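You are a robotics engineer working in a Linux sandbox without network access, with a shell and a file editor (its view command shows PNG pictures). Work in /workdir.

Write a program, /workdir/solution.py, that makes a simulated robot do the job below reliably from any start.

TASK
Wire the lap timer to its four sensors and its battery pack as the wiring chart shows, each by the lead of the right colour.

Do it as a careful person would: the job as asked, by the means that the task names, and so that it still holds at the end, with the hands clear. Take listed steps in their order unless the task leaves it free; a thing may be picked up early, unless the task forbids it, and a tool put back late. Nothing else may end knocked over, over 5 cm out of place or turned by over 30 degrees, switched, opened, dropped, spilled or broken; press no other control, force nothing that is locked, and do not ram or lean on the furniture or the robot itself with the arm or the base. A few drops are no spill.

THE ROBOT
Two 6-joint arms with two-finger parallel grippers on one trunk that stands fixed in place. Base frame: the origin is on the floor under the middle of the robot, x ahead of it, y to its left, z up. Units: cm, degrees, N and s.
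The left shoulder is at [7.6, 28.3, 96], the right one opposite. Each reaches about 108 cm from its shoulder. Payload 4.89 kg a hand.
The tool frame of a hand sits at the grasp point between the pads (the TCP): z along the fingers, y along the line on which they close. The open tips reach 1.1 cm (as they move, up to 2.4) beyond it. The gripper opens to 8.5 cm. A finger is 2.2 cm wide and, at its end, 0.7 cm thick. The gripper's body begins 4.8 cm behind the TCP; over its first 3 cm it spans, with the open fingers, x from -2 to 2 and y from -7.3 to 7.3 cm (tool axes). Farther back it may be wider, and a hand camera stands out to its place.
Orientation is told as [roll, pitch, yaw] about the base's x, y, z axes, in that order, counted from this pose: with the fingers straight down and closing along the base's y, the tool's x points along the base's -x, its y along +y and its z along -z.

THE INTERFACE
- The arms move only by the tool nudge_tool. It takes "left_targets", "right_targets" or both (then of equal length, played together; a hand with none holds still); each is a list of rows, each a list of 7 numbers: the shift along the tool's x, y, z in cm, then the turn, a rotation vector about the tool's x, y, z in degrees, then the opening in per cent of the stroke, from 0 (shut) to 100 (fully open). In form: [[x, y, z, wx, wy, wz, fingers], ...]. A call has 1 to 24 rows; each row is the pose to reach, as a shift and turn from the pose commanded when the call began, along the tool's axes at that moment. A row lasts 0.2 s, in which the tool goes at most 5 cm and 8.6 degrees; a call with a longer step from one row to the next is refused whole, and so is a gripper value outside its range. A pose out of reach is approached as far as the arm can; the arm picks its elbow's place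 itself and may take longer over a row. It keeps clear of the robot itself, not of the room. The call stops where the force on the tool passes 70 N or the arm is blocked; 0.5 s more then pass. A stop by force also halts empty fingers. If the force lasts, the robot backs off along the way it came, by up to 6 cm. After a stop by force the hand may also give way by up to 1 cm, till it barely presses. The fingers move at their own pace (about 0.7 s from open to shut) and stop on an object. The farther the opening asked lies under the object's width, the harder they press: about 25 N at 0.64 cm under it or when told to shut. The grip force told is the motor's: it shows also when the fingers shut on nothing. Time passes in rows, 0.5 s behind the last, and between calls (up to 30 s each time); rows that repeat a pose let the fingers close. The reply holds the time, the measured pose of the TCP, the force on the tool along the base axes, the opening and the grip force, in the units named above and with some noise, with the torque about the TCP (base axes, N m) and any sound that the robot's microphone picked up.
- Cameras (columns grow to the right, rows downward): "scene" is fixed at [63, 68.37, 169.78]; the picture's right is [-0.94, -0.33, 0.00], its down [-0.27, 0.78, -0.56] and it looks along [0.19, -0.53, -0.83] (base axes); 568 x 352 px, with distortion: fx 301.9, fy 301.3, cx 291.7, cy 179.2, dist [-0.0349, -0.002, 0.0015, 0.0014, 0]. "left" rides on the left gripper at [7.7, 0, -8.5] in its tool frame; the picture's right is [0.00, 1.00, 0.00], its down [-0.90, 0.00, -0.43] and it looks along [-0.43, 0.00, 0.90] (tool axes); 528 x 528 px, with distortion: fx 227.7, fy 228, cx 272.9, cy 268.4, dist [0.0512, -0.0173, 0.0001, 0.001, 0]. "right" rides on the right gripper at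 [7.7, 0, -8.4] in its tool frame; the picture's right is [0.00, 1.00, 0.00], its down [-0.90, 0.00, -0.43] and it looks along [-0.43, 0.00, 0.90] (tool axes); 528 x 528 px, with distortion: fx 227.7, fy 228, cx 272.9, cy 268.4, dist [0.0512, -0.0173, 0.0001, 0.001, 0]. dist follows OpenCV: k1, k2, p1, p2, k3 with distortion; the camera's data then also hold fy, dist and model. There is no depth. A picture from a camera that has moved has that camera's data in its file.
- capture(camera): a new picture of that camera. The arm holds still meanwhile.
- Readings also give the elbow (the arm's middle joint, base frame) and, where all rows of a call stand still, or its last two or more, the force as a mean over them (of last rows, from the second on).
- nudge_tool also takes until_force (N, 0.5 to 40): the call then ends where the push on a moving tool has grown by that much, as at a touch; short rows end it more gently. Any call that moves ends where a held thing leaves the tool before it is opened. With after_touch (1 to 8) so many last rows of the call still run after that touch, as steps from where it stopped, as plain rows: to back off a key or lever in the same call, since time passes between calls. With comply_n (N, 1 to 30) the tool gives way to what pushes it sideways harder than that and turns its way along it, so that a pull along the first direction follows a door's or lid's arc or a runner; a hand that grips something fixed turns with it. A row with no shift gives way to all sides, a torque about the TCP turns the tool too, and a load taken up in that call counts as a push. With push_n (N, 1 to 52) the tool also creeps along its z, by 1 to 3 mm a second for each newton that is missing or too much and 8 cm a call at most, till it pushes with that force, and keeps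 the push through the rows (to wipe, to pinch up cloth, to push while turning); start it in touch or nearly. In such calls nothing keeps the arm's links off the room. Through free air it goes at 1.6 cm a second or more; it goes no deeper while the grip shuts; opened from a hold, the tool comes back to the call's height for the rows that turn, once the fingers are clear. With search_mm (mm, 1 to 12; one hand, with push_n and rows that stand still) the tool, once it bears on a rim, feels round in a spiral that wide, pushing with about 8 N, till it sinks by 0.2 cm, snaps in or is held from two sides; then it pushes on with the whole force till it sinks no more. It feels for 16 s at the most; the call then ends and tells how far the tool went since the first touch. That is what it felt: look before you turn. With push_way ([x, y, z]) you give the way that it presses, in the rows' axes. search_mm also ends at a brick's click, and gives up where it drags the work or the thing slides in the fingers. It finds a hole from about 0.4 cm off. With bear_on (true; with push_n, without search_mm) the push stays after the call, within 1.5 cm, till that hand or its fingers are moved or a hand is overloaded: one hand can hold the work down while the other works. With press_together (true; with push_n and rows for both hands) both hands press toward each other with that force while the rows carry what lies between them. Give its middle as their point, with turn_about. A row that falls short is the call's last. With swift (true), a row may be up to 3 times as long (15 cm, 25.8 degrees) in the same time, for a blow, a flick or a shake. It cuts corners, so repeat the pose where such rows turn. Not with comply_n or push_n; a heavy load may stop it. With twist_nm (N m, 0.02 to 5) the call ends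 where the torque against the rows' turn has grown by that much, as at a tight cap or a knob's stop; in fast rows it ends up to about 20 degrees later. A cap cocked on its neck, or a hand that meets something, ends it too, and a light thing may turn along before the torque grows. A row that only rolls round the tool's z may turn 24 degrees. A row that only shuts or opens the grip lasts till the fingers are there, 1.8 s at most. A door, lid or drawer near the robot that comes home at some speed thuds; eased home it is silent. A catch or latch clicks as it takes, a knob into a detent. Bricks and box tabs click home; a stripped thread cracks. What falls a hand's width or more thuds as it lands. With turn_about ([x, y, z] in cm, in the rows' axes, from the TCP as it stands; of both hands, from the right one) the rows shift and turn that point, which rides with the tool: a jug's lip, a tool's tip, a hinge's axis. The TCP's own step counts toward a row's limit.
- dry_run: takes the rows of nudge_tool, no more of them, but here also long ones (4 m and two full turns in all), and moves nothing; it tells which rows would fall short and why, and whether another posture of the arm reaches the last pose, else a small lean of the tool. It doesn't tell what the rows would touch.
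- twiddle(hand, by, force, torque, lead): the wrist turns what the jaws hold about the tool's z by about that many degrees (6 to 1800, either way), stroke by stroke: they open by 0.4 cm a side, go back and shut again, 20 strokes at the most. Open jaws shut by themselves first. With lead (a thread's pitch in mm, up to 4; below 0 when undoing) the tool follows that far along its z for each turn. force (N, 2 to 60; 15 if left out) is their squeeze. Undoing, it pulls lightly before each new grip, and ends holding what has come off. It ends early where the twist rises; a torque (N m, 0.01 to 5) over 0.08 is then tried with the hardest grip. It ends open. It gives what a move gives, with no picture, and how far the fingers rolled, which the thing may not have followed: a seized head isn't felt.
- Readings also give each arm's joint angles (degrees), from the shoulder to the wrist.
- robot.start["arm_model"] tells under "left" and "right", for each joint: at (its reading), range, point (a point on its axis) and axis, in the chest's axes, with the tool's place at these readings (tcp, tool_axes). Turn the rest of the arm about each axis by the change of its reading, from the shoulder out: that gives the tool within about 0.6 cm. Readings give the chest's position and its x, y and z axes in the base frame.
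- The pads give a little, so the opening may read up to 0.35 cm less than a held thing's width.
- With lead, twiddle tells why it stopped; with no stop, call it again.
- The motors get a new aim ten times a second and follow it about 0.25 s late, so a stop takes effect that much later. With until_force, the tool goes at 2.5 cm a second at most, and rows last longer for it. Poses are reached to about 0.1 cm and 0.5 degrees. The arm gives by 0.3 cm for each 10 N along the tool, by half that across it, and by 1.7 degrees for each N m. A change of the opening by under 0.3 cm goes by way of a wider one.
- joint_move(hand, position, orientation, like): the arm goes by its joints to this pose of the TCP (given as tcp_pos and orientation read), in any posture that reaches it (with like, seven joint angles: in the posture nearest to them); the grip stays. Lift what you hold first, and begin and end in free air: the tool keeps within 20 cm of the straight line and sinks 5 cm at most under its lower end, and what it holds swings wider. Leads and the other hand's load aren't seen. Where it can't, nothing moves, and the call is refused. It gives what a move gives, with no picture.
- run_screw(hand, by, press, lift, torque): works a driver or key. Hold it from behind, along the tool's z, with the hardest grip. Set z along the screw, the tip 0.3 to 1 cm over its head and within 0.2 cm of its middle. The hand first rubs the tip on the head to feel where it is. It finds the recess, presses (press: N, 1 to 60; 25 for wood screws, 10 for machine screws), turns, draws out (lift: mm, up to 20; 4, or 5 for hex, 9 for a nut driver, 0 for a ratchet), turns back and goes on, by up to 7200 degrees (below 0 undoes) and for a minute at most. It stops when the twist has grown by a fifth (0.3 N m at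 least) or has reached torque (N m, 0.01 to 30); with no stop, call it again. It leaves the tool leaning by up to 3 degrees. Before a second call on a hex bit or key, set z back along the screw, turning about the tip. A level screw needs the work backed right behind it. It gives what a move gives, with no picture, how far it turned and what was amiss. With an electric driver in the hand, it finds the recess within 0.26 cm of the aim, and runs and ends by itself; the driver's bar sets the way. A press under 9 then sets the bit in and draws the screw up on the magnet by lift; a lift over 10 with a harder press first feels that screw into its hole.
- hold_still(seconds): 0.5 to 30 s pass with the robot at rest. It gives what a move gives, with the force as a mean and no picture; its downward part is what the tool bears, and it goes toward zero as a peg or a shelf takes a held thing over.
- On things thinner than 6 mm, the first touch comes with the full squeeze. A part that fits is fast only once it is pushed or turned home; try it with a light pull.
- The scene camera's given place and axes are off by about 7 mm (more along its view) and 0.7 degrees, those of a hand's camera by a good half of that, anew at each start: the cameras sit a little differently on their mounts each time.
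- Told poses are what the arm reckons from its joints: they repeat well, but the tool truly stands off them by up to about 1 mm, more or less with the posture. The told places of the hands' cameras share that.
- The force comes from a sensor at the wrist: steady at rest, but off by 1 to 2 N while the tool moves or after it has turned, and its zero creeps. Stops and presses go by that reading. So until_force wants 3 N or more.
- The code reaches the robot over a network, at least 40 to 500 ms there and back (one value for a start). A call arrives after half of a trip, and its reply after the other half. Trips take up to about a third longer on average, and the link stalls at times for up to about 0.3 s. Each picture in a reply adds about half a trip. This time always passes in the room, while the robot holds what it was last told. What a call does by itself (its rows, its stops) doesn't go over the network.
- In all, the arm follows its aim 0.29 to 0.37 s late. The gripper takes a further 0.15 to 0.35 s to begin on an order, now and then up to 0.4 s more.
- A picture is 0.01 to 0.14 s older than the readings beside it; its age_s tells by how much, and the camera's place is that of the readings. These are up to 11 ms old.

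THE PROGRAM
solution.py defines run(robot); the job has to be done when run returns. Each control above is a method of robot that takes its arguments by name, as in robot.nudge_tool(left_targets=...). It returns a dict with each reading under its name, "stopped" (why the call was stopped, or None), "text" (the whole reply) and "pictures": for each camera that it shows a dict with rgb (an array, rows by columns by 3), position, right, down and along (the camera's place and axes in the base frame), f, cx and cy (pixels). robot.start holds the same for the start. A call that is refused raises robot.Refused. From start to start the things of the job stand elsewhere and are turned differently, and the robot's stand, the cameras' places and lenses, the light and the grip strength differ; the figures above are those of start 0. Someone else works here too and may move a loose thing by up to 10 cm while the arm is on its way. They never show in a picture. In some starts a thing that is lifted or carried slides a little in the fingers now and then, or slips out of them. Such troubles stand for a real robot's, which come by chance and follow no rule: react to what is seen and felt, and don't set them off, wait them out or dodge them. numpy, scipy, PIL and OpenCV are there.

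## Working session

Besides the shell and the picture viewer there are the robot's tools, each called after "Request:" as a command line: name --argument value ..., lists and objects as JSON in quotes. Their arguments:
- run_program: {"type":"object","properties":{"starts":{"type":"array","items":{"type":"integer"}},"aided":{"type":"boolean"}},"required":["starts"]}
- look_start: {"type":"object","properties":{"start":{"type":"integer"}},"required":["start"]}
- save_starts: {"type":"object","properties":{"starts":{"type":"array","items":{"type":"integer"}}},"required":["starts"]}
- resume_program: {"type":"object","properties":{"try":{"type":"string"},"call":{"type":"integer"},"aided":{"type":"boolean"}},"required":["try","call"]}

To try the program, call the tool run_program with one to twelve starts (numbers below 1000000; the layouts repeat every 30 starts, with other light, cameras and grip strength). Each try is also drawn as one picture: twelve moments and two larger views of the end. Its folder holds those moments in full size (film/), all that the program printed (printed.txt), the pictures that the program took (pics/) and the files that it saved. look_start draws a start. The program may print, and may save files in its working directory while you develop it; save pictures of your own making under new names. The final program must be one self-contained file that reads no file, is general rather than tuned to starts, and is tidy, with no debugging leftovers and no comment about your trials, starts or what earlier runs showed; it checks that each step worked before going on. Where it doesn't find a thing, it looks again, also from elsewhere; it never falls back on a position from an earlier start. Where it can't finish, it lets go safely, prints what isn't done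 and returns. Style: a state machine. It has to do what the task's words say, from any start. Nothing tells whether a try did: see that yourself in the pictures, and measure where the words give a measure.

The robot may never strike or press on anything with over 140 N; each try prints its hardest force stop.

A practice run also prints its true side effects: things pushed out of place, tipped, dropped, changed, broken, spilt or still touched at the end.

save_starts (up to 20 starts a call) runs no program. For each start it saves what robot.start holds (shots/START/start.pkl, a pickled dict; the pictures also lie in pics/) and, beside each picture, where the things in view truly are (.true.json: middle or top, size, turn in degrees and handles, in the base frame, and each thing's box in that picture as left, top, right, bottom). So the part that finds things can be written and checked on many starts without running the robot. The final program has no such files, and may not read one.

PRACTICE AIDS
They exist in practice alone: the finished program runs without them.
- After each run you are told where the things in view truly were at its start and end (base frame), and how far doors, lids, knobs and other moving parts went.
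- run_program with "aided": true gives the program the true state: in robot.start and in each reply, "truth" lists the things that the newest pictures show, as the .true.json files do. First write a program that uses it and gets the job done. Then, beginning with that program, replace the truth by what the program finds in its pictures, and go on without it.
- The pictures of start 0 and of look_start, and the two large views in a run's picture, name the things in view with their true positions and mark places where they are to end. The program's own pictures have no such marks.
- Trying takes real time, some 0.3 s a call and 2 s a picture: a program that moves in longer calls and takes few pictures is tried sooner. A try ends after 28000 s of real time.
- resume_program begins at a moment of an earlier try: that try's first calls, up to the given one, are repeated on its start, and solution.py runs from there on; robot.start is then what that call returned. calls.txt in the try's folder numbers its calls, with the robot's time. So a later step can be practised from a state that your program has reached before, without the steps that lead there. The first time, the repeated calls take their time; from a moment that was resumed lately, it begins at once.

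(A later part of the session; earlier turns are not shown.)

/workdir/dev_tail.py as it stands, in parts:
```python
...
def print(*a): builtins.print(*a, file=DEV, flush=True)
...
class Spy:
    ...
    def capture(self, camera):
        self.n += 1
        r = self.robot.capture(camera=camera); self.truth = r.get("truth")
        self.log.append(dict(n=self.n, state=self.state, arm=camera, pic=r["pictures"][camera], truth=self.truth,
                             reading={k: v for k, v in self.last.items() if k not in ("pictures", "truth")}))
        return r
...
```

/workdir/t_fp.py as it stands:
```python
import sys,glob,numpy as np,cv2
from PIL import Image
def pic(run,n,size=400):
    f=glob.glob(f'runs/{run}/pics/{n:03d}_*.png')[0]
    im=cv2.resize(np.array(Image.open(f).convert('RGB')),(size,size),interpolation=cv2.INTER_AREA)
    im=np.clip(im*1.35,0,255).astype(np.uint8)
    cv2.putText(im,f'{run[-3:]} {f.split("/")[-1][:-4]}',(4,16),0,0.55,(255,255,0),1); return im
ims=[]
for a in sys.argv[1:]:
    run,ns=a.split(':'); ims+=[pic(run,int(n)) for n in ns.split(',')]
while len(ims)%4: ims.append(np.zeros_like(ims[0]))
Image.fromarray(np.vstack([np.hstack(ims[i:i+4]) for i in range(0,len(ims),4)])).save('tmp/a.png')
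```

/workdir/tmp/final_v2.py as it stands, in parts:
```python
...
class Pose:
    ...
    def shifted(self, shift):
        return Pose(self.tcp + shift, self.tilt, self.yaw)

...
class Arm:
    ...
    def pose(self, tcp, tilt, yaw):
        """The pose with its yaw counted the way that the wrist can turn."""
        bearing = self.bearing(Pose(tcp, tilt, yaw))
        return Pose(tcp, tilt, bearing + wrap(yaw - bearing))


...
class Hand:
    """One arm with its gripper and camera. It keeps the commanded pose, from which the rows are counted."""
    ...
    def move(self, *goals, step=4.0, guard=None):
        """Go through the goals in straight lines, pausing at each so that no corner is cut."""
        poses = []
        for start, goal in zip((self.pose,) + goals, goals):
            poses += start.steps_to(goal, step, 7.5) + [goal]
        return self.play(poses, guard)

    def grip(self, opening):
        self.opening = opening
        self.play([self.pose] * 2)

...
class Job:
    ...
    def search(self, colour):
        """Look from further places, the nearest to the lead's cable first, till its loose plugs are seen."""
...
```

View /workdir/tmp/a.png

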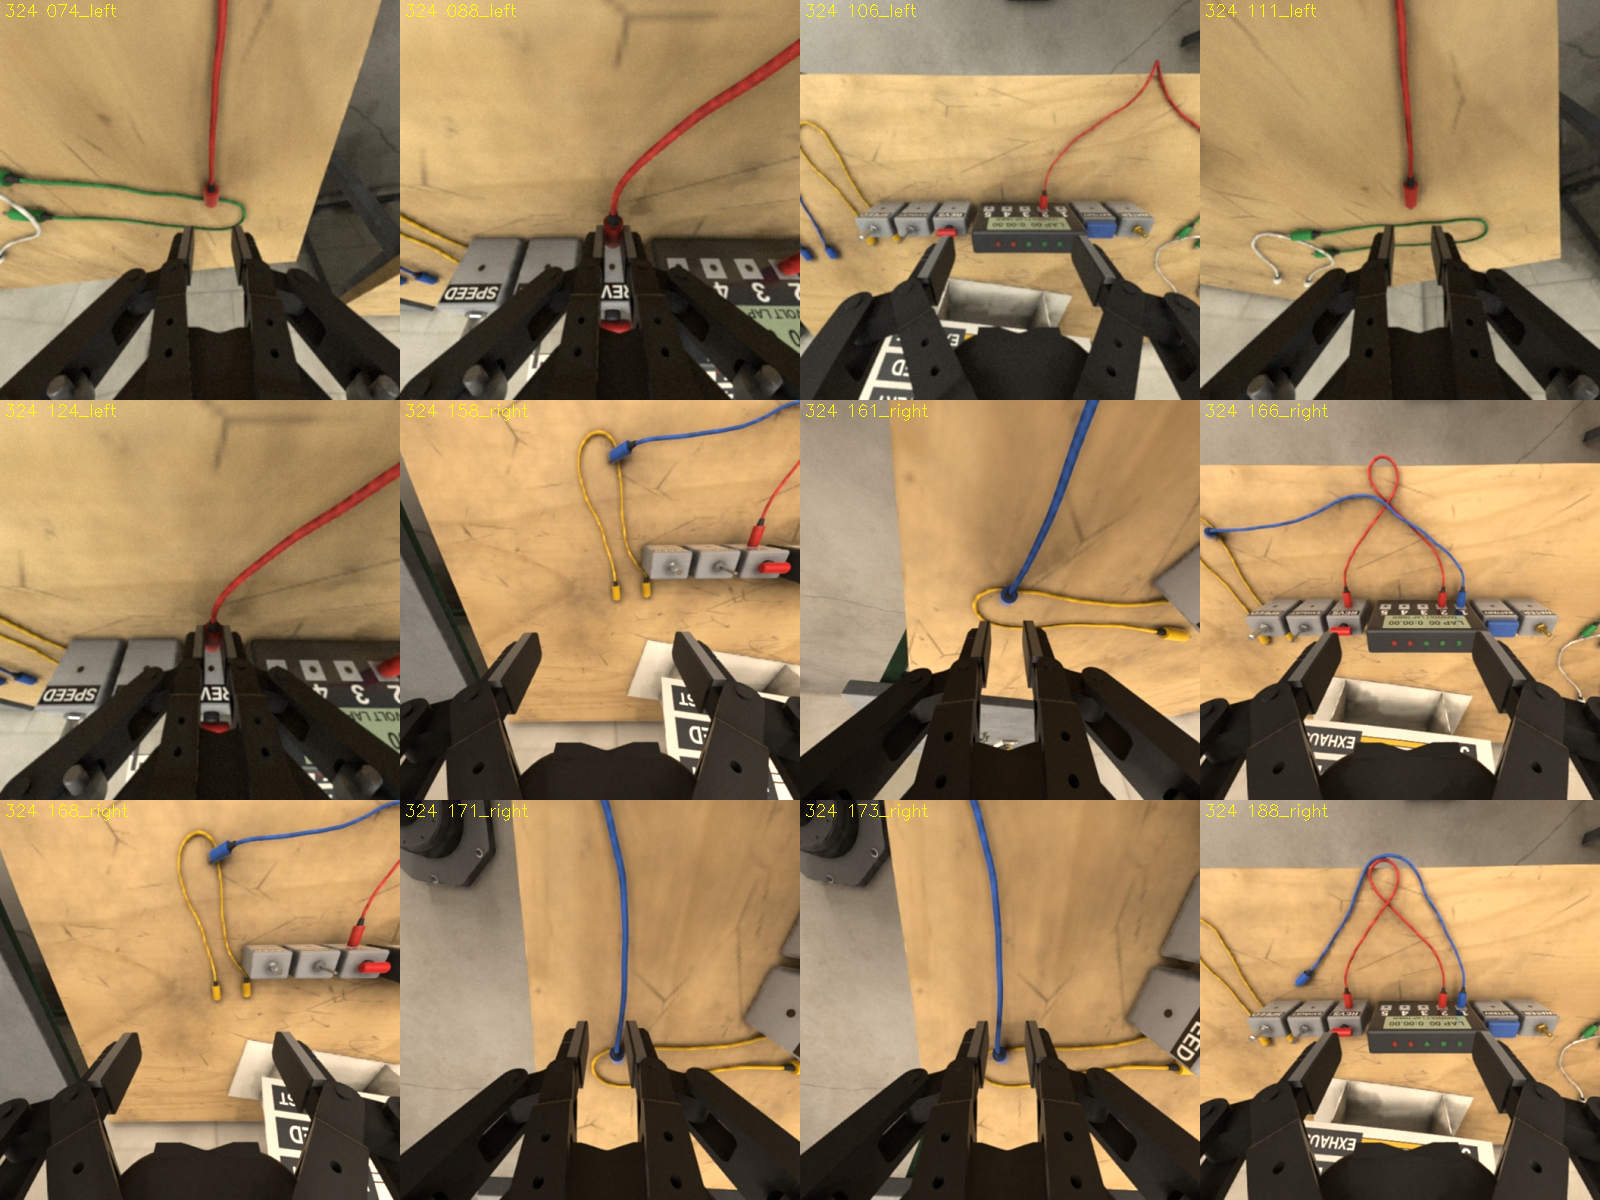

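Request:
run_program --starts '[600,601,602,603,604,605,606,608,609]'

```text
start 600: the program ran to its end; ended at 946 s after 292 calls; force stops 0; side effects: none; picture: runs/030_start600/film.png
truly, at the start (base frame, cm): blue lead middle [89.0, -51.1, 74.3]; blue plug middle [99.0, -41.3, 74.7], turned -58.0 degrees; blue plug middle [102.1, -46.2, 74.7], turned -58.0 degrees; red lead middle [87.3, 30.5, 74.3]; red plug middle [100.9, 32.1, 74.7], turned -93.0 degrees; red plug middle [100.6, 26.3, 74.7], turned -93.0 degrees; white lead middle [76.3, 55.2, 74.3]; white plug middle [90.3, 55.2, 74.7], turned -102.0 degrees; white plug middle [89.1, 49.5, 74.7], turned -102.0 degrees; green lead middle [75.7, 38.9, 74.3]; green plug middle [89.7, 37.9, 74.7], turned -106.0 degrees; green plug middle [88.1, 32.3, 74.7], turned -106.0 degrees; yellow lead middle [96.8, -25.3, 74.3]; yellow plug middle [110.5, -28.4, 74.7], turned -115.0 degrees; yellow plug middle [108.1, -33.7, 74.7], turned -115.0 degrees
truly, at the end (base frame, cm): blue lead middle [68.3, 16.2, 75.8]; blue plug middle [80.6, 10.8, 77.6], turned -90.0 degrees; blue plug middle [80.6, 23.0, 77.6], turned -90.0 degrees; red lead middle [69.3, -1.3, 76.2]; red plug middle [80.6, 7.4, 77.6], turned -90.0 degrees; red plug middle [80.6, -9.5, 77.6], turned 89.0 degrees; white lead middle [68.2, 10.5, 75.5]; white plug middle [80.6, 4.0, 77.6], turned -90.0 degrees; white plug middle [80.6, 16.5, 77.6], turned -90.0 degrees; green lead middle [70.2, -11.1, 76.3]; green plug middle [80.6, 0.6, 77.6], turned -90.0 degrees; green plug middle [80.6, -22.5, 77.6], turned 91.0 degrees; yellow lead middle [71.8, -9.9, 76.8]; yellow plug middle [80.6, -2.8, 77.6], turned -90.0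 degrees; yellow plug middle [80.6, -16.0, 77.6], turned 90.0 degrees
All five leads are plugged in.

start 601: the program ran to its end; ended at 875 s after 268 calls; force stops 0; side effects: none; picture: runs/030_start601/film.png
truly, at the start (base frame, cm): blue lead middle [91.2, -45.8, 74.4]; blue plug middle [104.9, -48.7, 74.7], turned -111.0 degrees; blue plug middle [102.6, -54.0, 74.7], turned -111.0 degrees; red lead middle [72.8, 29.8, 74.3]; red plug middle [86.5, 32.5, 74.7], turned -90.0 degrees; red plug middle [86.5, 26.8, 74.7], turned -90.0 degrees; white lead middle [96.3, 44.3, 74.3]; white plug middle [109.5, 39.6, 74.7], turned -121.0 degrees; white plug middle [106.5, 34.7, 74.7], turned -121.0 degrees; green lead middle [94.5, 28.0, 74.5]; green plug middle [108.1, 23.9, 74.6], turned -123.0 degrees; green plug middle [105.0, 19.0, 74.6], turned -123.0 degrees; yellow lead middle [93.5, -48.6, 74.3]; yellow plug middle [102.7, -38.1, 74.7], turned -57.0 degrees; yellow plug middle [106.3, -42.8, 74.7], turned -53.0 degrees
truly, at the end (base frame, cm): blue lead middle [68.5, 6.1, 75.4]; blue plug middle [80.6, 0.8, 77.6], turned -90.0 degrees; blue plug middle [80.6, 13.0, 77.6], turned -90.0 degrees; red lead middle [69.2, -10.6, 75.3]; red plug middle [80.6, -19.5, 77.6], turned -90.0 degrees; red plug middle [80.6, -2.6, 77.6], turned -90.0 degrees; white lead middle [68.3, 0.9, 75.5]; white plug middle [80.6, -6.0, 77.6], turned -90.0 degrees; white plug middle [80.6, 6.5, 77.6], turned -90.0 degrees; green lead middle [68.8, -18.4, 76.1]; green plug middle [80.6, -32.5, 77.5], turned -90.0 degrees; green plug middle [80.6, -9.4, 77.6], turned -90.0 degrees; yellow lead middle [70.4, -15.9, 76.1]; yellow plug middle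 [80.6, -12.8, 77.6], turned -90.0 degrees; yellow plug middle [80.6, -26.0, 77.6], turned -90.0 degrees
All five leads are plugged in.

start 602: the program ran to its end; ended at 1058 s after 331 calls; force stops 0; side effects: none; picture: runs/030_start602/film.png
truly, at the start (base frame, cm): blue lead middle [74.9, -57.6, 74.3]; blue plug middle [86.7, -50.2, 74.7], turned -70.0 degrees; blue plug middle [88.7, -55.6, 74.7], turned -70.0 degrees; red lead middle [77.5, 18.8, 74.3]; red plug middle [87.8, 20.4, 74.7], turned -53.0 degrees; red plug middle [91.3, 15.7, 74.7], turned -53.0 degrees; white lead middle [78.5, 44.9, 74.3]; white plug middle [92.5, 45.7, 74.7], turned -99.0 degrees; white plug middle [91.6, 40.0, 74.7], turned -99.0 degrees; green lead middle [94.5, 21.7, 74.3]; green plug middle [105.9, 22.0, 74.7], turned -70.0 degrees; green plug middle [107.9, 16.6, 74.7], turned -70.0 degrees; yellow lead middle [87.3, -41.4, 74.3]; yellow plug middle [101.3, -40.7, 74.7], turned -99.0 degrees; yellow plug middle [100.3, -46.4, 74.7], turned -99.0 degrees
truly, at the end (base frame, cm): blue lead middle [68.5, 6.6, 75.3]; blue plug middle [80.6, 0.8, 77.6], turned -90.0 degrees; blue plug middle [80.6, 13.0, 77.6], turned -90.0 degrees; red lead middle [70.7, -8.0, 77.2]; red plug middle [80.6, -2.6, 77.6], turned -90.0 degrees; red plug middle [80.6, -19.5, 77.6], turned -90.0 degrees; white lead middle [68.3, -1.0, 76.4]; white plug middle [80.6, 6.5, 77.6], turned -90.0 degrees; white plug middle [80.6, -6.0, 77.6], turned -89.0 degrees; green lead middle [70.5, -21.4, 75.6]; green plug middle [80.6, -32.5, 77.6], turned -90.0 degrees; green plug middle [80.6, -9.4, 77.6], turned -90.0 degrees; yellow lead middle [73.2, -12.8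, 75.4]; yellow plug middle [80.6, -12.8, 77.6], turned -91.0 degrees; yellow plug middle [80.6, -26.0, 77.6], turned -90.0 degrees
All five leads are plugged in.

start 603: the program ran to its end; ended at 966 s after 325 calls; force stops 0; side effects: none; picture: runs/030_start603/film.png
truly, at the start (base frame, cm): blue lead middle [85.4, -49.0, 74.3]; blue plug middle [94.3, -38.2, 74.7], turned -51.0 degrees; blue plug middle [97.9, -42.7, 74.7], turned -51.0 degrees; red lead middle [83.0, 33.5, 74.3]; red plug middle [96.9, 31.4, 74.7], turned -110.0 degrees; red plug middle [94.8, 26.0, 74.7], turned -110.0 degrees; white lead middle [95.9, 44.5, 74.5]; white plug middle [105.5, 54.1, 74.7], turned -54.0 degrees; white plug middle [108.9, 49.4, 74.7], turned -54.0 degrees; green lead middle [84.8, 47.2, 74.3]; green plug middle [98.7, 49.3, 74.7], turned -93.0 degrees; green plug middle [98.3, 43.5, 74.7], turned -93.0 degrees; yellow lead middle [84.3, -28.3, 74.3]; yellow plug middle [98.6, -27.6, 74.7], turned -106.0 degrees; yellow plug middle [97.0, -33.2, 74.7], turned -106.0 degrees
truly, at the end (base frame, cm): blue lead middle [73.4, 16.7, 75.5]; blue plug middle [85.6, 10.8, 77.6], turned -90.0 degrees; blue plug middle [85.6, 23.0, 77.6], turned -90.0 degrees; red lead middle [73.8, -1.6, 76.3]; red plug middle [85.6, 7.4, 77.6], turned -90.0 degrees; red plug middle [85.6, -9.5, 77.6], turned 90.0 degrees; white lead middle [76.1, 5.3, 75.9]; white plug middle [85.6, 16.5, 77.6], turned -90.0 degrees; white plug middle [85.6, 4.0, 77.5], turned -86.0 degrees; green lead middle [75.1, -10.8, 76.9]; green plug middle [85.6, -22.5, 77.6], turned -90.0 degrees; green plug middle [85.6, 0.6, 77.6], turned -90.0 degrees; yellow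 lead middle [74.2, -7.8, 76.8]; yellow plug middle [85.6, -2.8, 77.6], turned -90.0 degrees; yellow plug middle [85.6, -16.0, 77.6], turned -91.0 degrees
white lead: it is not where it was seen
white lead: it is not where it was seen
white lead: the fingers shut to 0.00 cm
All five leads are plugged in.

start 604: the program ran to its end; ended at 971 s after 285 calls; force stops 0; side effects: none; picture: runs/030_start604/film.png
truly, at the start (base frame, cm): blue lead middle [85.5, -48.7, 74.4]; blue plug middle [98.4, -45.1, 74.7], turned -85.0 degrees; blue plug middle [99.8, -50.5, 74.7], turned -88.0 degrees; red lead middle [91.0, 19.7, 77.0]; red plug middle [101.5, 27.1, 74.7], turned -70.0 degrees; red plug middle [103.5, 21.6, 74.7], turned -70.0 degrees; white lead middle [94.1, 47.6, 74.3]; white plug middle [108.0, 45.7, 74.7], turned -110.0 degrees; white plug middle [106.0, 40.3, 74.7], turned -110.0 degrees; green lead middle [85.5, 33.0, 74.3]; green plug middle [98.6, 38.1, 74.7], turned -81.0 degrees; green plug middle [99.5, 32.4, 74.7], turned -81.0 degrees; yellow lead middle [86.8, -42.1, 74.3]; yellow plug middle [98.6, -34.5, 74.7], turned -68.0 degrees; yellow plug middle [100.5, -39.9, 74.7], turned -74.0 degrees
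truly, at the end (base frame, cm): blue lead middle [68.4, 12.0, 75.4]; blue plug middle [80.6, 5.8, 77.6], turned -90.0 degrees; blue plug middle [80.6, 18.0, 77.6], turned -89.0 degrees; red lead middle [68.5, -4.5, 76.2]; red plug middle [80.6, 2.4, 77.6], turned -90.0 degrees; red plug middle [80.6, -14.5, 77.5], turned -89.0 degrees; white lead middle [68.3, 5.6, 75.5]; white plug middle [80.6, -1.0, 77.6], turned -90.0 degrees; white plug middle [80.6, 11.5, 77.6], turned -90.0 degrees; green lead middle [69.0, -15.4, 76.7]; green plug middle [80.6, -27.5, 77.6], turned -90.0 degrees; green plug middle [80.6, -4.4, 77.6], turned -90.0 degrees; yellow lead middle [69.1, -13.6, 75.7]; yellow plug middle [80.6, -21.0, 77.6], turned -90.0 degrees; yellow plug middle [80.6, -7.8, 77.6], turned 90.0 degrees
blue lead: it slipped in the fingers
All five leads are plugged in.

start 605: the program ran to its end; ended at 988 s after 287 calls; force stops 0; side effects: none; picture: runs/030_start605/film.png
truly, at the start (base frame, cm): blue lead middle [78.3, -55.5, 74.3]; blue plug middle [92.0, -58.2, 74.7], turned -113.0 degrees; blue plug middle [89.7, -63.5, 74.7], turned -113.0 degrees; red lead middle [93.7, 27.1, 74.3]; red plug middle [106.5, 21.6, 74.7], turned -125.0 degrees; red plug middle [103.2, 16.9, 74.7], turned -125.0 degrees; white lead middle [78.6, 33.3, 74.4]; white plug middle [91.1, 39.6, 74.7], turned -75.0 degrees; white plug middle [92.6, 34.0, 74.7], turned -73.0 degrees; green lead middle [78.9, 16.5, 74.3]; green plug middle [91.3, 22.2, 74.7], turned -81.0 degrees; green plug middle [92.9, 18.1, 74.7], turned -72.0 degrees; yellow lead middle [95.4, -43.9, 74.3]; yellow plug middle [109.7, -43.4, 74.7], turned -107.0 degrees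; yellow plug middle [108.0, -49.0, 74.7], turned -107.0 degrees
truly, at the end (base frame, cm): blue lead middle [71.0, 7.0, 75.6]; blue plug middle [80.6, 8.0, 77.6], turned -90.0 degrees; blue plug middle [80.6, -4.2, 77.6], turned -91.0 degrees; red lead middle [69.0, -13.9, 75.5]; red plug middle [80.6, -24.5, 77.6], turned -90.0 degrees; red plug middle [80.6, -7.6, 77.6], turned -91.0 degrees; white lead middle [70.6, -8.6, 75.6]; white plug middle [80.6, 1.5, 77.6], turned -89.0 degrees; white plug middle [80.6, -11.0, 77.6], turned -89.0 degrees; green lead middle [70.3, -25.9, 75.5]; green plug middle [80.6, -37.5, 77.6], turned -90.0 degrees; green plug middle [80.6, -14.4, 77.6], turned -90.0 degrees; yellow lead middle [69.3, -21.1, 75.7]; yellow plug middle [80.6, -31.0, 77.6], turned -90.0 degrees; yellow plug middle [80.6, -17.8, 77.6], turned -89.0 degrees
All five leads are plugged in.

start 606: the program ran to its end; ended at 953 s after 296 calls; force stops 0; side effects: none; picture: runs/030_start606/film.png
truly, at the start (base frame, cm): blue lead middle [84.2, -52.2, 74.4]; blue plug middle [98.2, -52.8, 74.7], turned -98.0 degrees; blue plug middle [96.7, -58.2, 74.7], turned -103.0 degrees; red lead middle [79.4, 20.7, 74.3]; red plug middle [92.9, 20.9, 74.7], turned -92.0 degrees; red plug middle [92.7, 15.2, 74.7], turned -92.0 degrees; white lead middle [96.7, 36.9, 74.3]; white plug middle [110.7, 37.4, 74.7], turned -100.0 degrees; white plug middle [109.7, 31.7, 74.7], turned -100.0 degrees; green lead middle [95.6, 25.4, 74.3]; green plug middle [109.6, 26.6, 74.7], turned -97.0 degrees; green plug middle [108.9, 20.8, 74.7], turned -97.0 degrees; yellow lead middle [89.2, -48.2, 74.3]; yellow plug middle [100.6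, -40.8, 74.7], turned -74.0 degrees; yellow plug middle [103.3, -46.1, 74.7], turned -72.0 degrees
truly, at the end (base frame, cm): blue lead middle [71.6, 11.9, 75.5]; blue plug middle [80.6, 13.0, 77.7], turned -89.0 degrees; blue plug middle [80.6, 0.8, 77.6], turned -91.0 degrees; red lead middle [69.0, -10.9, 75.9]; red plug middle [80.6, -2.6, 77.6], turned -90.0 degrees; red plug middle [80.6, -19.5, 77.6], turned 90.0 degrees; white lead middle [68.3, -0.6, 75.6]; white plug middle [80.6, -6.0, 77.6], turned -90.0 degrees; white plug middle [80.6, 6.5, 77.6], turned -90.0 degrees; green lead middle [70.3, -20.9, 76.1]; green plug middle [80.6, -9.4, 77.6], turned 90.0 degrees; green plug middle [80.6, -32.5, 77.6], turned 88.0 degrees; yellow lead middle [70.5, -15.5, 75.9]; yellow plug middle [80.6, -12.8, 77.6], turned -90.0 degrees; yellow plug middle [80.6, -26.0, 77.6], turned -90.0 degrees
All five leads are plugged in.

start 608: the program ran to its end; ended at 859 s after 265 calls; force stops 0; side effects: none; picture: runs/030_start608/film.png
truly, at the start (base frame, cm): blue lead middle [95.1, -52.8, 74.3]; blue plug middle [105.7, -43.7, 74.7], turned -61.0 degrees; blue plug middle [108.5, -48.8, 74.7], turned -61.0 degrees; red lead middle [75.8, 21.7, 74.3]; red plug middle [86.7, 29.9, 74.7], turned -58.0 degrees; red plug middle [89.7, 25.0, 74.7], turned -58.0 degrees; white lead middle [84.0, 59.9, 74.2]; white plug middle [96.7, 54.0, 74.7], turned -128.0 degrees; white plug middle [93.2, 49.4, 74.7], turned -128.0 degrees; green lead middle [89.4, 42.2, 74.3]; green plug middle [103.2, 39.6, 74.7], turned -113.0 degrees; green plug middle [100.9, 34.3, 74.7], turned -113.0 degrees; yellow lead middle [77.1, -45.4, 74.3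]; yellow plug middle [89.6, -39.1, 74.7], turned -75.0 degrees; yellow plug middle [91.1, -44.7, 74.7], turned -75.0 degrees
truly, at the end (base frame, cm): blue lead middle [68.4, 11.0, 75.6]; blue plug middle [80.6, 5.8, 77.6], turned -90.0 degrees; blue plug middle [80.6, 18.0, 77.6], turned -90.0 degrees; red lead middle [68.9, -6.9, 75.9]; red plug middle [80.6, 2.4, 77.6], turned -90.0 degrees; red plug middle [80.6, -14.5, 77.6], turned 90.0 degrees; white lead middle [68.2, 5.6, 75.5]; white plug middle [80.6, -1.0, 77.6], turned -90.0 degrees; white plug middle [80.6, 11.5, 77.6], turned -90.0 degrees; green lead middle [68.9, -13.8, 76.4]; green plug middle [80.6, -27.5, 77.6], turned -91.0 degrees; green plug middle [80.6, -4.4, 77.6], turned -90.0 degrees; yellow lead middle [69.8, -12.9, 76.3]; yellow plug middle [80.6, -7.8, 77.6], turned -90.0 degrees; yellow plug middle [80.6, -21.0, 77.6], turned -91.0 degrees
All five leads are plugged in.

start 609: the program ran to its end; ended at 936 s after 280 calls; force stops 0; side effects: none; picture: runs/030_start609/film.png
truly, at the start (base frame, cm): blue lead middle [82.4, -46.4, 74.3]; blue plug middle [95.8, -42.6, 74.7], turned -86.0 degrees; blue plug middle [96.2, -48.4, 74.7], turned -86.0 degrees; red lead middle [80.5, 34.1, 74.3]; red plug middle [93.7, 29.2, 74.7], turned -122.0 degrees; red plug middle [90.6, 24.3, 74.7], turned -122.0 degrees; white lead middle [92.6, 43.0, 74.8]; white plug middle [105.3, 48.3, 74.7], turned -78.0 degrees; white plug middle [106.5, 42.6, 74.7], turned -78.0 degrees; green lead middle [81.6, 48.3, 74.3]; green plug middle [94.7, 43.3, 74.7], turned -123.0 degrees; green plug middle [91.5, 38.4, 74.7], turned -123.0 degrees; yellow lead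 middle [81.8, -29.9, 74.3]; yellow plug middle [94.5, -23.4, 74.7], turned -83.0 degrees; yellow plug middle [95.2, -29.2, 74.7], turned -83.0 degrees
truly, at the end (base frame, cm): blue lead middle [69.5, 17.4, 76.1]; blue plug middle [80.6, 23.0, 77.6], turned -90.0 degrees; blue plug middle [80.5, 10.8, 77.5], turned -90.0 degrees; red lead middle [69.0, -1.8, 76.2]; red plug middle [80.6, 7.4, 77.6], turned -90.0 degrees; red plug middle [80.6, -9.5, 77.6], turned 89.0 degrees; white lead middle [68.8, 11.0, 75.8]; white plug middle [80.6, 4.0, 77.6], turned -90.0 degrees; white plug middle [80.6, 16.5, 77.6], turned -90.0 degrees; green lead middle [75.8, -13.3, 75.5]; green plug middle [80.6, 0.6, 77.6], turned -89.0 degrees; green plug middle [80.4, -22.5, 77.5], turned -89.0 degrees; yellow lead middle [68.8, -7.8, 77.0]; yellow plug middle [80.6, -2.8, 77.6], turned 92.0 degrees; yellow plug middle [80.6, -16.0, 77.6], turned -90.0 degrees
white lead: the fingers did not get down beside it
All five leads are plugged in.
```

```bash
cd /workdir; cat t_out.py; ls runs/030_start609/pics | grep png | tr '\n' ' ' | sed 's/_left.png/L/g;s/_right.png/R/g'
```

```text
# plugs in sockets whose depth changes, from the truth in the logs
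from devlib import *
np.set_printoptions(precision=2,suppress=True)
for run in sys.argv[1:]:
    d=load(run); last={}; front=d['Row'].ports[2][0]; prev=0
    for e in d['log']:
        if 'pic' in e and e['truth'] and e['state']!='insert':
            for x in e['truth']:
                if 'plug' in x['name'] and 'centre' in x and x['centre'][2]>77.2 and abs(x['centre'][0]-front+1.4)<0.9:
                    k=(x['name'],round(x['centre'][1]/1.7)); v=x['centre'][0]
                    if (k in last and abs(v-last[k][0])>0.15) or (k not in last and round(v,1)%5<0.45): print(run,last.get(k),e['n'],e['state'],x['name'],x['centre'])
                    last[k]=(v,e['n'])
000L 000R 000_scene.png 005L 007L 009L 013R 015R 018R 022L 024L 027L 031R 035L 039L 042L 043R 046L 063L 071L 073L 075R 079R 093R 101R 103R 104L 106R 121R 128R 131R 132L 135L 148L 155L 157L 158R 160L 174L 181L 183L 184R 186L 200L 206L 208L 209R 212R 226R 232R 234R 235L 237R 249R 256R 258R 259L 261L 270L 272L 273R 275L 287L 294L 296L 297R 299L 310L 316L 318L 319R 321L 323L 326R 
```

```bash
cd /workdir && python3 t_fp.py 030_start609:103,131,157,183,208,234,258,272,296,318,321,326; grep -n capture runs/030_start609/calls.txt | awk '{print $1}' | sed 's/.*://' | tr '\n' ' '
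```

```text
4 6 8 11 13 15 18 20 22 25 28 31 33 34 36 48 54 56 57 60 71 77 79 80 82 93 99 101 102 105 116 122 124 125 127 138 144 146 147 149 161 167 169 170 172 184 190 192 193 195 206 212 214 215 217 225 227 228 230 241 247 249 250 252 262 268 270 271 273 275 278 
```

View /workdir/tmp/a.png

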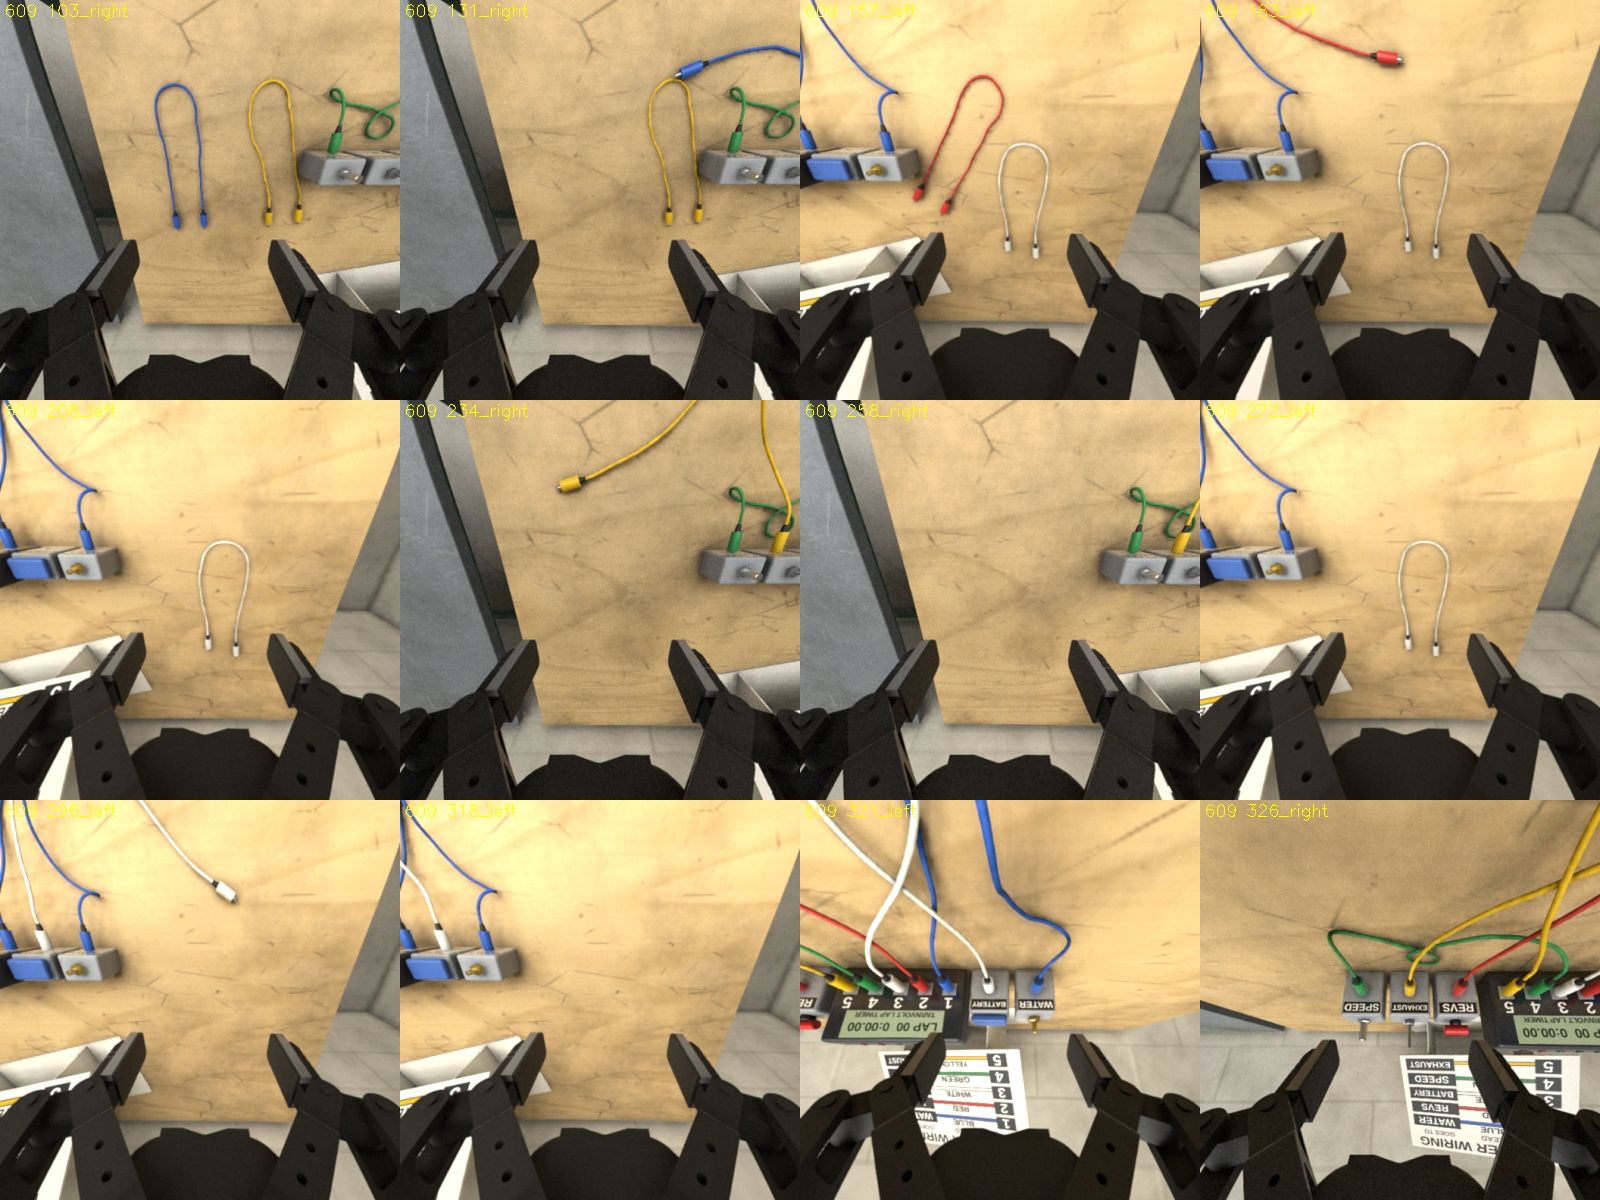

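```bash
cd /workdir; sed -n 68,78p runs/030_start609/calls.txt; cat > solution.py <<'E'
def run(robot):
    s = robot.start
    print(s["stopped"], [l for l in s["text"].splitlines() if "heard" in l])
    for k in ("right_tcp_pos", "right_ft_force", "right_width", "right_orientation"): print(k, s[k])
    r = robot.capture(camera="right")
    print([(t["name"], t["centre"]) for t in r["truth"] if "green plug" in t["name"]])
E
```

```text
68 198.9 s nudge_tool
69 205.4 s nudge_tool
70 207.9 s nudge_tool
71 208.2 s capture
72 210.9 s nudge_tool
73 214.2 s nudge_tool
74 216.6 s nudge_tool
75 218.5 s nudge_tool
76 222.2 s nudge_tool
77 222.5 s capture
78 227.2 s nudge_tool
```

Request:
resume_program --try "runs/030_start609" --call 73 --aided true

```text
start 609: the program ran to its end; ended at 215 s after 1 calls; force stops 0; side effects: wj green lead b is still touched; picture: runs/031_start609/film.png
truly, at the start (base frame, cm): blue lead middle [82.4, -46.4, 74.3]; blue plug middle [95.8, -42.6, 74.7], turned -86.0 degrees; blue plug middle [96.2, -48.4, 74.7], turned -86.0 degrees; red lead middle [80.5, 34.1, 74.3]; red plug middle [93.7, 29.2, 74.7], turned -122.0 degrees; red plug middle [90.6, 24.3, 74.7], turned -122.0 degrees; white lead middle [92.6, 43.0, 74.8]; white plug middle [105.3, 48.3, 74.7], turned -78.0 degrees; white plug middle [106.5, 42.6, 74.7], turned -78.0 degrees; green lead middle [81.6, 48.3, 74.3]; green plug middle [94.7, 43.3, 74.7], turned -123.0 degrees; green plug middle [91.5, 38.4, 74.7], turned -123.0 degrees; yellow lead middle [81.8, -29.9, 74.3]; yellow plug middle [94.5, -23.4, 74.7], turned -83.0 degrees; yellow plug middle [95.2, -29.2, 74.7], turned -83.0 degrees
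truly, at the end (base frame, cm): blue lead middle [82.4, -46.4, 74.3]; blue plug middle [95.8, -42.6, 74.7], turned -86.0 degrees; blue plug middle [96.2, -48.4, 74.7], turned -86.0 degrees; red lead middle [80.5, 34.1, 74.3]; red plug middle [93.7, 29.2, 74.7], turned -122.0 degrees; red plug middle [90.6, 24.3, 74.7], turned -122.0 degrees; white lead middle [90.7, 45.2, 74.3]; white plug middle [105.1, 48.8, 74.7], turned -85.0 degrees; white plug middle [103.3, 42.2, 74.6], turned -87.0 degrees; green lead middle [75.7, -13.3, 75.5]; green plug middle [80.6, 0.6, 77.6], turned -90.0 degrees; green plug middle [80.4, -22.5, 77.4], turned -89.0 degrees; yellow lead middle [81.8, -29.9, 74.3]; yellow plug middle [94.5, -23.4, 74.7], turned -83.0 degrees; yellow plug middle [95.2, -29.2, 74.7], turned -83.0 degrees
stopped in row 12 (right hand): the force on the tool changed by as much as was asked; the commanded pose now lies on the row's line, as far along as the tool got ['heard: snap']
right_tcp_pos [79.38, -22.43, 79.38]
right_ft_force [4.6, 0.7, -1.0]
right_width 1.32
right_orientation [0.1, -19.7, 0.3]
[('green plug', [80.6, 0.6, 77.6]), ('green plug', [80.4, -22.5, 77.4])]
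```

```bash
cd /workdir && cp tmp/final_v2.py solution.py && cat >> solution.py <<'E'


def run(robot):
    hand = Hand(robot, "right"); hand.opening = 0.0
    def show(tag):
        r = robot.capture(camera="right")
        print(tag, hand.reading["stopped"] and "stopped", hand.tcp, hand.reading["right_ft_force"], hand.width,
              [t["centre"] for t in r["truth"] if "green plug" in t["name"]][1:])
    for guard in (12.0, 17.0):
        hand.move(hand.pose.shifted(np.array([1.5, 0, 0])), step=0.16, guard=guard); show(guard)
    hand.grip(2.2); show("open")
    hand.grip(0.0); show("shut")
    hand.move(hand.pose.shifted(np.array([1.5, 0, 0])), step=0.16, guard=17.0); show("again")
    hand.grip(2.2); show("open")
E
python3 - <<'E'
import glob,re,numpy as np
g=[]
for f in sorted(glob.glob('/workdir/runs/*/dev.txt')):
    if int(f.split('/')[3][:3])<17: continue
    for l in open(f):
        m=re.search(r"push \{'gap': (-?[\d.]+).*'ok': 1",l)
        if m: g.append(float(m.group(1)))
print(len(g),np.percentile(g,[0,1,5,25,50,75,95,99,100]))
E
```

```text
99 [-1.62   -1.6004 -1.299  -1.06   -1.     -0.93   -0.837  -0.789  -0.74  ]
```

Request:
resume_program --try "runs/030_start609" --call 73 --aided true

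```text
start 609: the program ran to its end; ended at 229 s after 12 calls; force stops 0; side effects: none; picture: runs/032_start609/film.png
truly, at the start (base frame, cm): blue lead middle [82.4, -46.4, 74.3]; blue plug middle [95.8, -42.6, 74.7], turned -86.0 degrees; blue plug middle [96.2, -48.4, 74.7], turned -86.0 degrees; red lead middle [80.5, 34.1, 74.3]; red plug middle [93.7, 29.2, 74.7], turned -122.0 degrees; red plug middle [90.6, 24.3, 74.7], turned -122.0 degrees; white lead middle [92.6, 43.0, 74.8]; white plug middle [105.3, 48.3, 74.7], turned -78.0 degrees; white plug middle [106.5, 42.6, 74.7], turned -78.0 degrees; green lead middle [81.6, 48.3, 74.3]; green plug middle [94.7, 43.3, 74.7], turned -123.0 degrees; green plug middle [91.5, 38.4, 74.7], turned -123.0 degrees; yellow lead middle [81.8, -29.9, 74.3]; yellow plug middle [94.5, -23.4, 74.7], turned -83.0 degrees; yellow plug middle [95.2, -29.2, 74.7], turned -83.0 degrees
truly, at the end (base frame, cm): blue lead middle [82.4, -46.4, 74.3]; blue plug middle [95.8, -42.6, 74.7], turned -86.0 degrees; blue plug middle [96.2, -48.4, 74.7], turned -86.0 degrees; red lead middle [80.5, 34.1, 74.3]; red plug middle [93.7, 29.2, 74.7], turned -122.0 degrees; red plug middle [90.6, 24.3, 74.7], turned -122.0 degrees; white lead middle [90.7, 45.2, 74.3]; white plug middle [105.1, 48.8, 74.7], turned -85.0 degrees; white plug middle [103.3, 42.2, 74.6], turned -87.0 degrees; green lead middle [75.9, -13.2, 75.5]; green plug middle [80.6, 0.6, 77.6], turned -90.0 degrees; green plug middle [80.6, -22.5, 77.5], turned -90.0 degrees; yellow lead middle [81.8, -29.9, 74.3]; yellow plug middle [94.5, -23.4, 74.7], turned -83.0 degrees; yellow plug middle [95.2, -29.2, 74.7], turned -83.0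 degrees; wiring chart middle [116.1, 4.2, 92.3], turned -74.0 degrees
12.0 stopped [ 79.44 -22.42  79.4 ] [2.7, -0.5, -0.7] 1.32 [[80.5, -22.5, 77.4]]
17.0 stopped [ 79.49 -22.41  79.39] [-1.0, -1.6, 0.1] 1.32 [[80.5, -22.5, 77.4]]
open None [ 79.53 -22.32  79.37] [0.2, -0.6, 0.2] 2.2 [[80.5, -22.5, 77.5]]
shut None [ 79.53 -22.41  79.39] [0.9, -3.6, 0.2] 1.32 [[80.5, -22.5, 77.5]]
again stopped [ 79.61 -22.4   79.41] [-1.5, -1.2, 0.4] 1.32 [[80.6, -22.5, 77.5]]
open None [ 79.62 -22.32  79.35] [-0.2, 0.0, 0.1] 2.2 [[80.6, -22.5, 77.5]]
```

```bash
cd /workdir && cp tmp/final_v2.py solution.py; cat t_land.py; sed -n 28,50p devlib.py; ls runs | grep -E '^0(1[7-9]|2[0-7])' | tr '\n' ' '
```

```text
from devlib import *
np.set_printoptions(linewidth=200,precision=1,suppress=True)
for run in sys.argv[1:]:
    d=load(run); row=d['Row']; apex=None; tr=None
    for e in d['log']:
        if e['state']=='carry' and 'kw' in e:
            a='left' if 'left_targets' in e['kw'] else 'right'
            prev=d['by'][e['n']-1]['reading']; p0=np.array(prev[a+'_tcp_pos']); R=S.rotation_of(prev[a+'_orientation'])
            P=p0+np.array(e['kw'][a+'_targets'])[:,:3]@R.T
            hi=P[P[:,2]>row.table+47.5]
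            if len(hi): apex=hi[-1]; first=hi[0] if tr is None else tr; tr=first
        if 'pic' in e and e['state'] in('approach','insert'): col=e['colour']
        if 'pic' in e and e['state']=='survey' and apex is not None:
            T=[t for t in e['truth'] if t['name']==col+' plug' and t['centre'][2]<76]
            if T:
                for t in T: print(run,e['n'],col,'lift',row.local(first),'apex',row.local(apex),'B',row.local(np.array(t['centre'])),t['yaw']+90,t['tilt'])
                apex=tr=None
        cv2.line(im,px(p.middle-S.heading(p.yaw)),px(p.middle+S.heading(p.yaw)),col,5); cv2.line(im,px(p.middle),px(p.middle+3*S.heading(p.yaw)),(255,0,255),1)
    return im[::-1,::-1]
def load(run):
    d=pickle.load(open(f'/workdir/runs/{run}/log.pkl','rb'))
    d['Row']=S.Row(*d['row']) if d['row'] else None
    d['space']=S.Space(d['Row'],d['chart']) if d['chart'] is not None else None
    d['by']={e['n']:e for e in d['log']}
    return d
def logview(d,e):
    m=d['mounts'][e['arm']]
    return view(e,np.median(m,0) if m else np.zeros(6))
def maps(run,which=None,cols=4,crop=(slice(60,280),slice(30,650))):
    d=load(run); ims=[]
    for n,labels,plugs in d['maps']:
        if which and n not in which: continue
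        m=S.TableMap(d['space']); m.labels=labels.astype(int); m.plugs=[S.Plug(*p) for p in plugs]
        im=np.ascontiguousarray(draw_map(m)[crop]); cv2.putText(im,str(n),(300,30),0,0.9,(255,255,255),2); ims.append(im)
    save(tile(ims,cols))
def pics(run,ns,cols=3,crop=(slice(None),slice(None)),scale=1):
    d=load(run); ims=[]
    for n in ns:
        while 'pic' not in d['by'][n]: n-=1
        im=cv2.resize(np.ascontiguousarray(np.rot90(d['by'][n]['pic']['rgb'],2)[crop]).astype(np.float32),None,fx=scale,fy=scale,interpolation=cv2.INTER_CUBIC); cv2.putText(im,str(n),(5,25),0,0.8,(255,255,255),2); ims.append(im)
017_start10 017_start11 017_start12 017_start3 017_start4 017_start6 017_start7 017_start9 018_start13 018_start15 018_start16 018_start18 018_start19 018_start20 018_start21 018_start22 019_start13 020_start25 020_start26 020_start28 020_start29 021_start25 021_start26 021_start28 021_start29 022_start120 022_start121 022_start122 022_start125 022_start128 022_start134 022_start137 022_start147 023_start303 023_start304 023_start306 023_start307 023_start309 023_start310 023_start311 023_start312 023_start313 023_start315 023_start316 024_start307 025_start307 026_start19 026_start25 026_start26 026_start28 026_start29 026_start7 027_start10 027_start16 027_start23 027_start3 
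```

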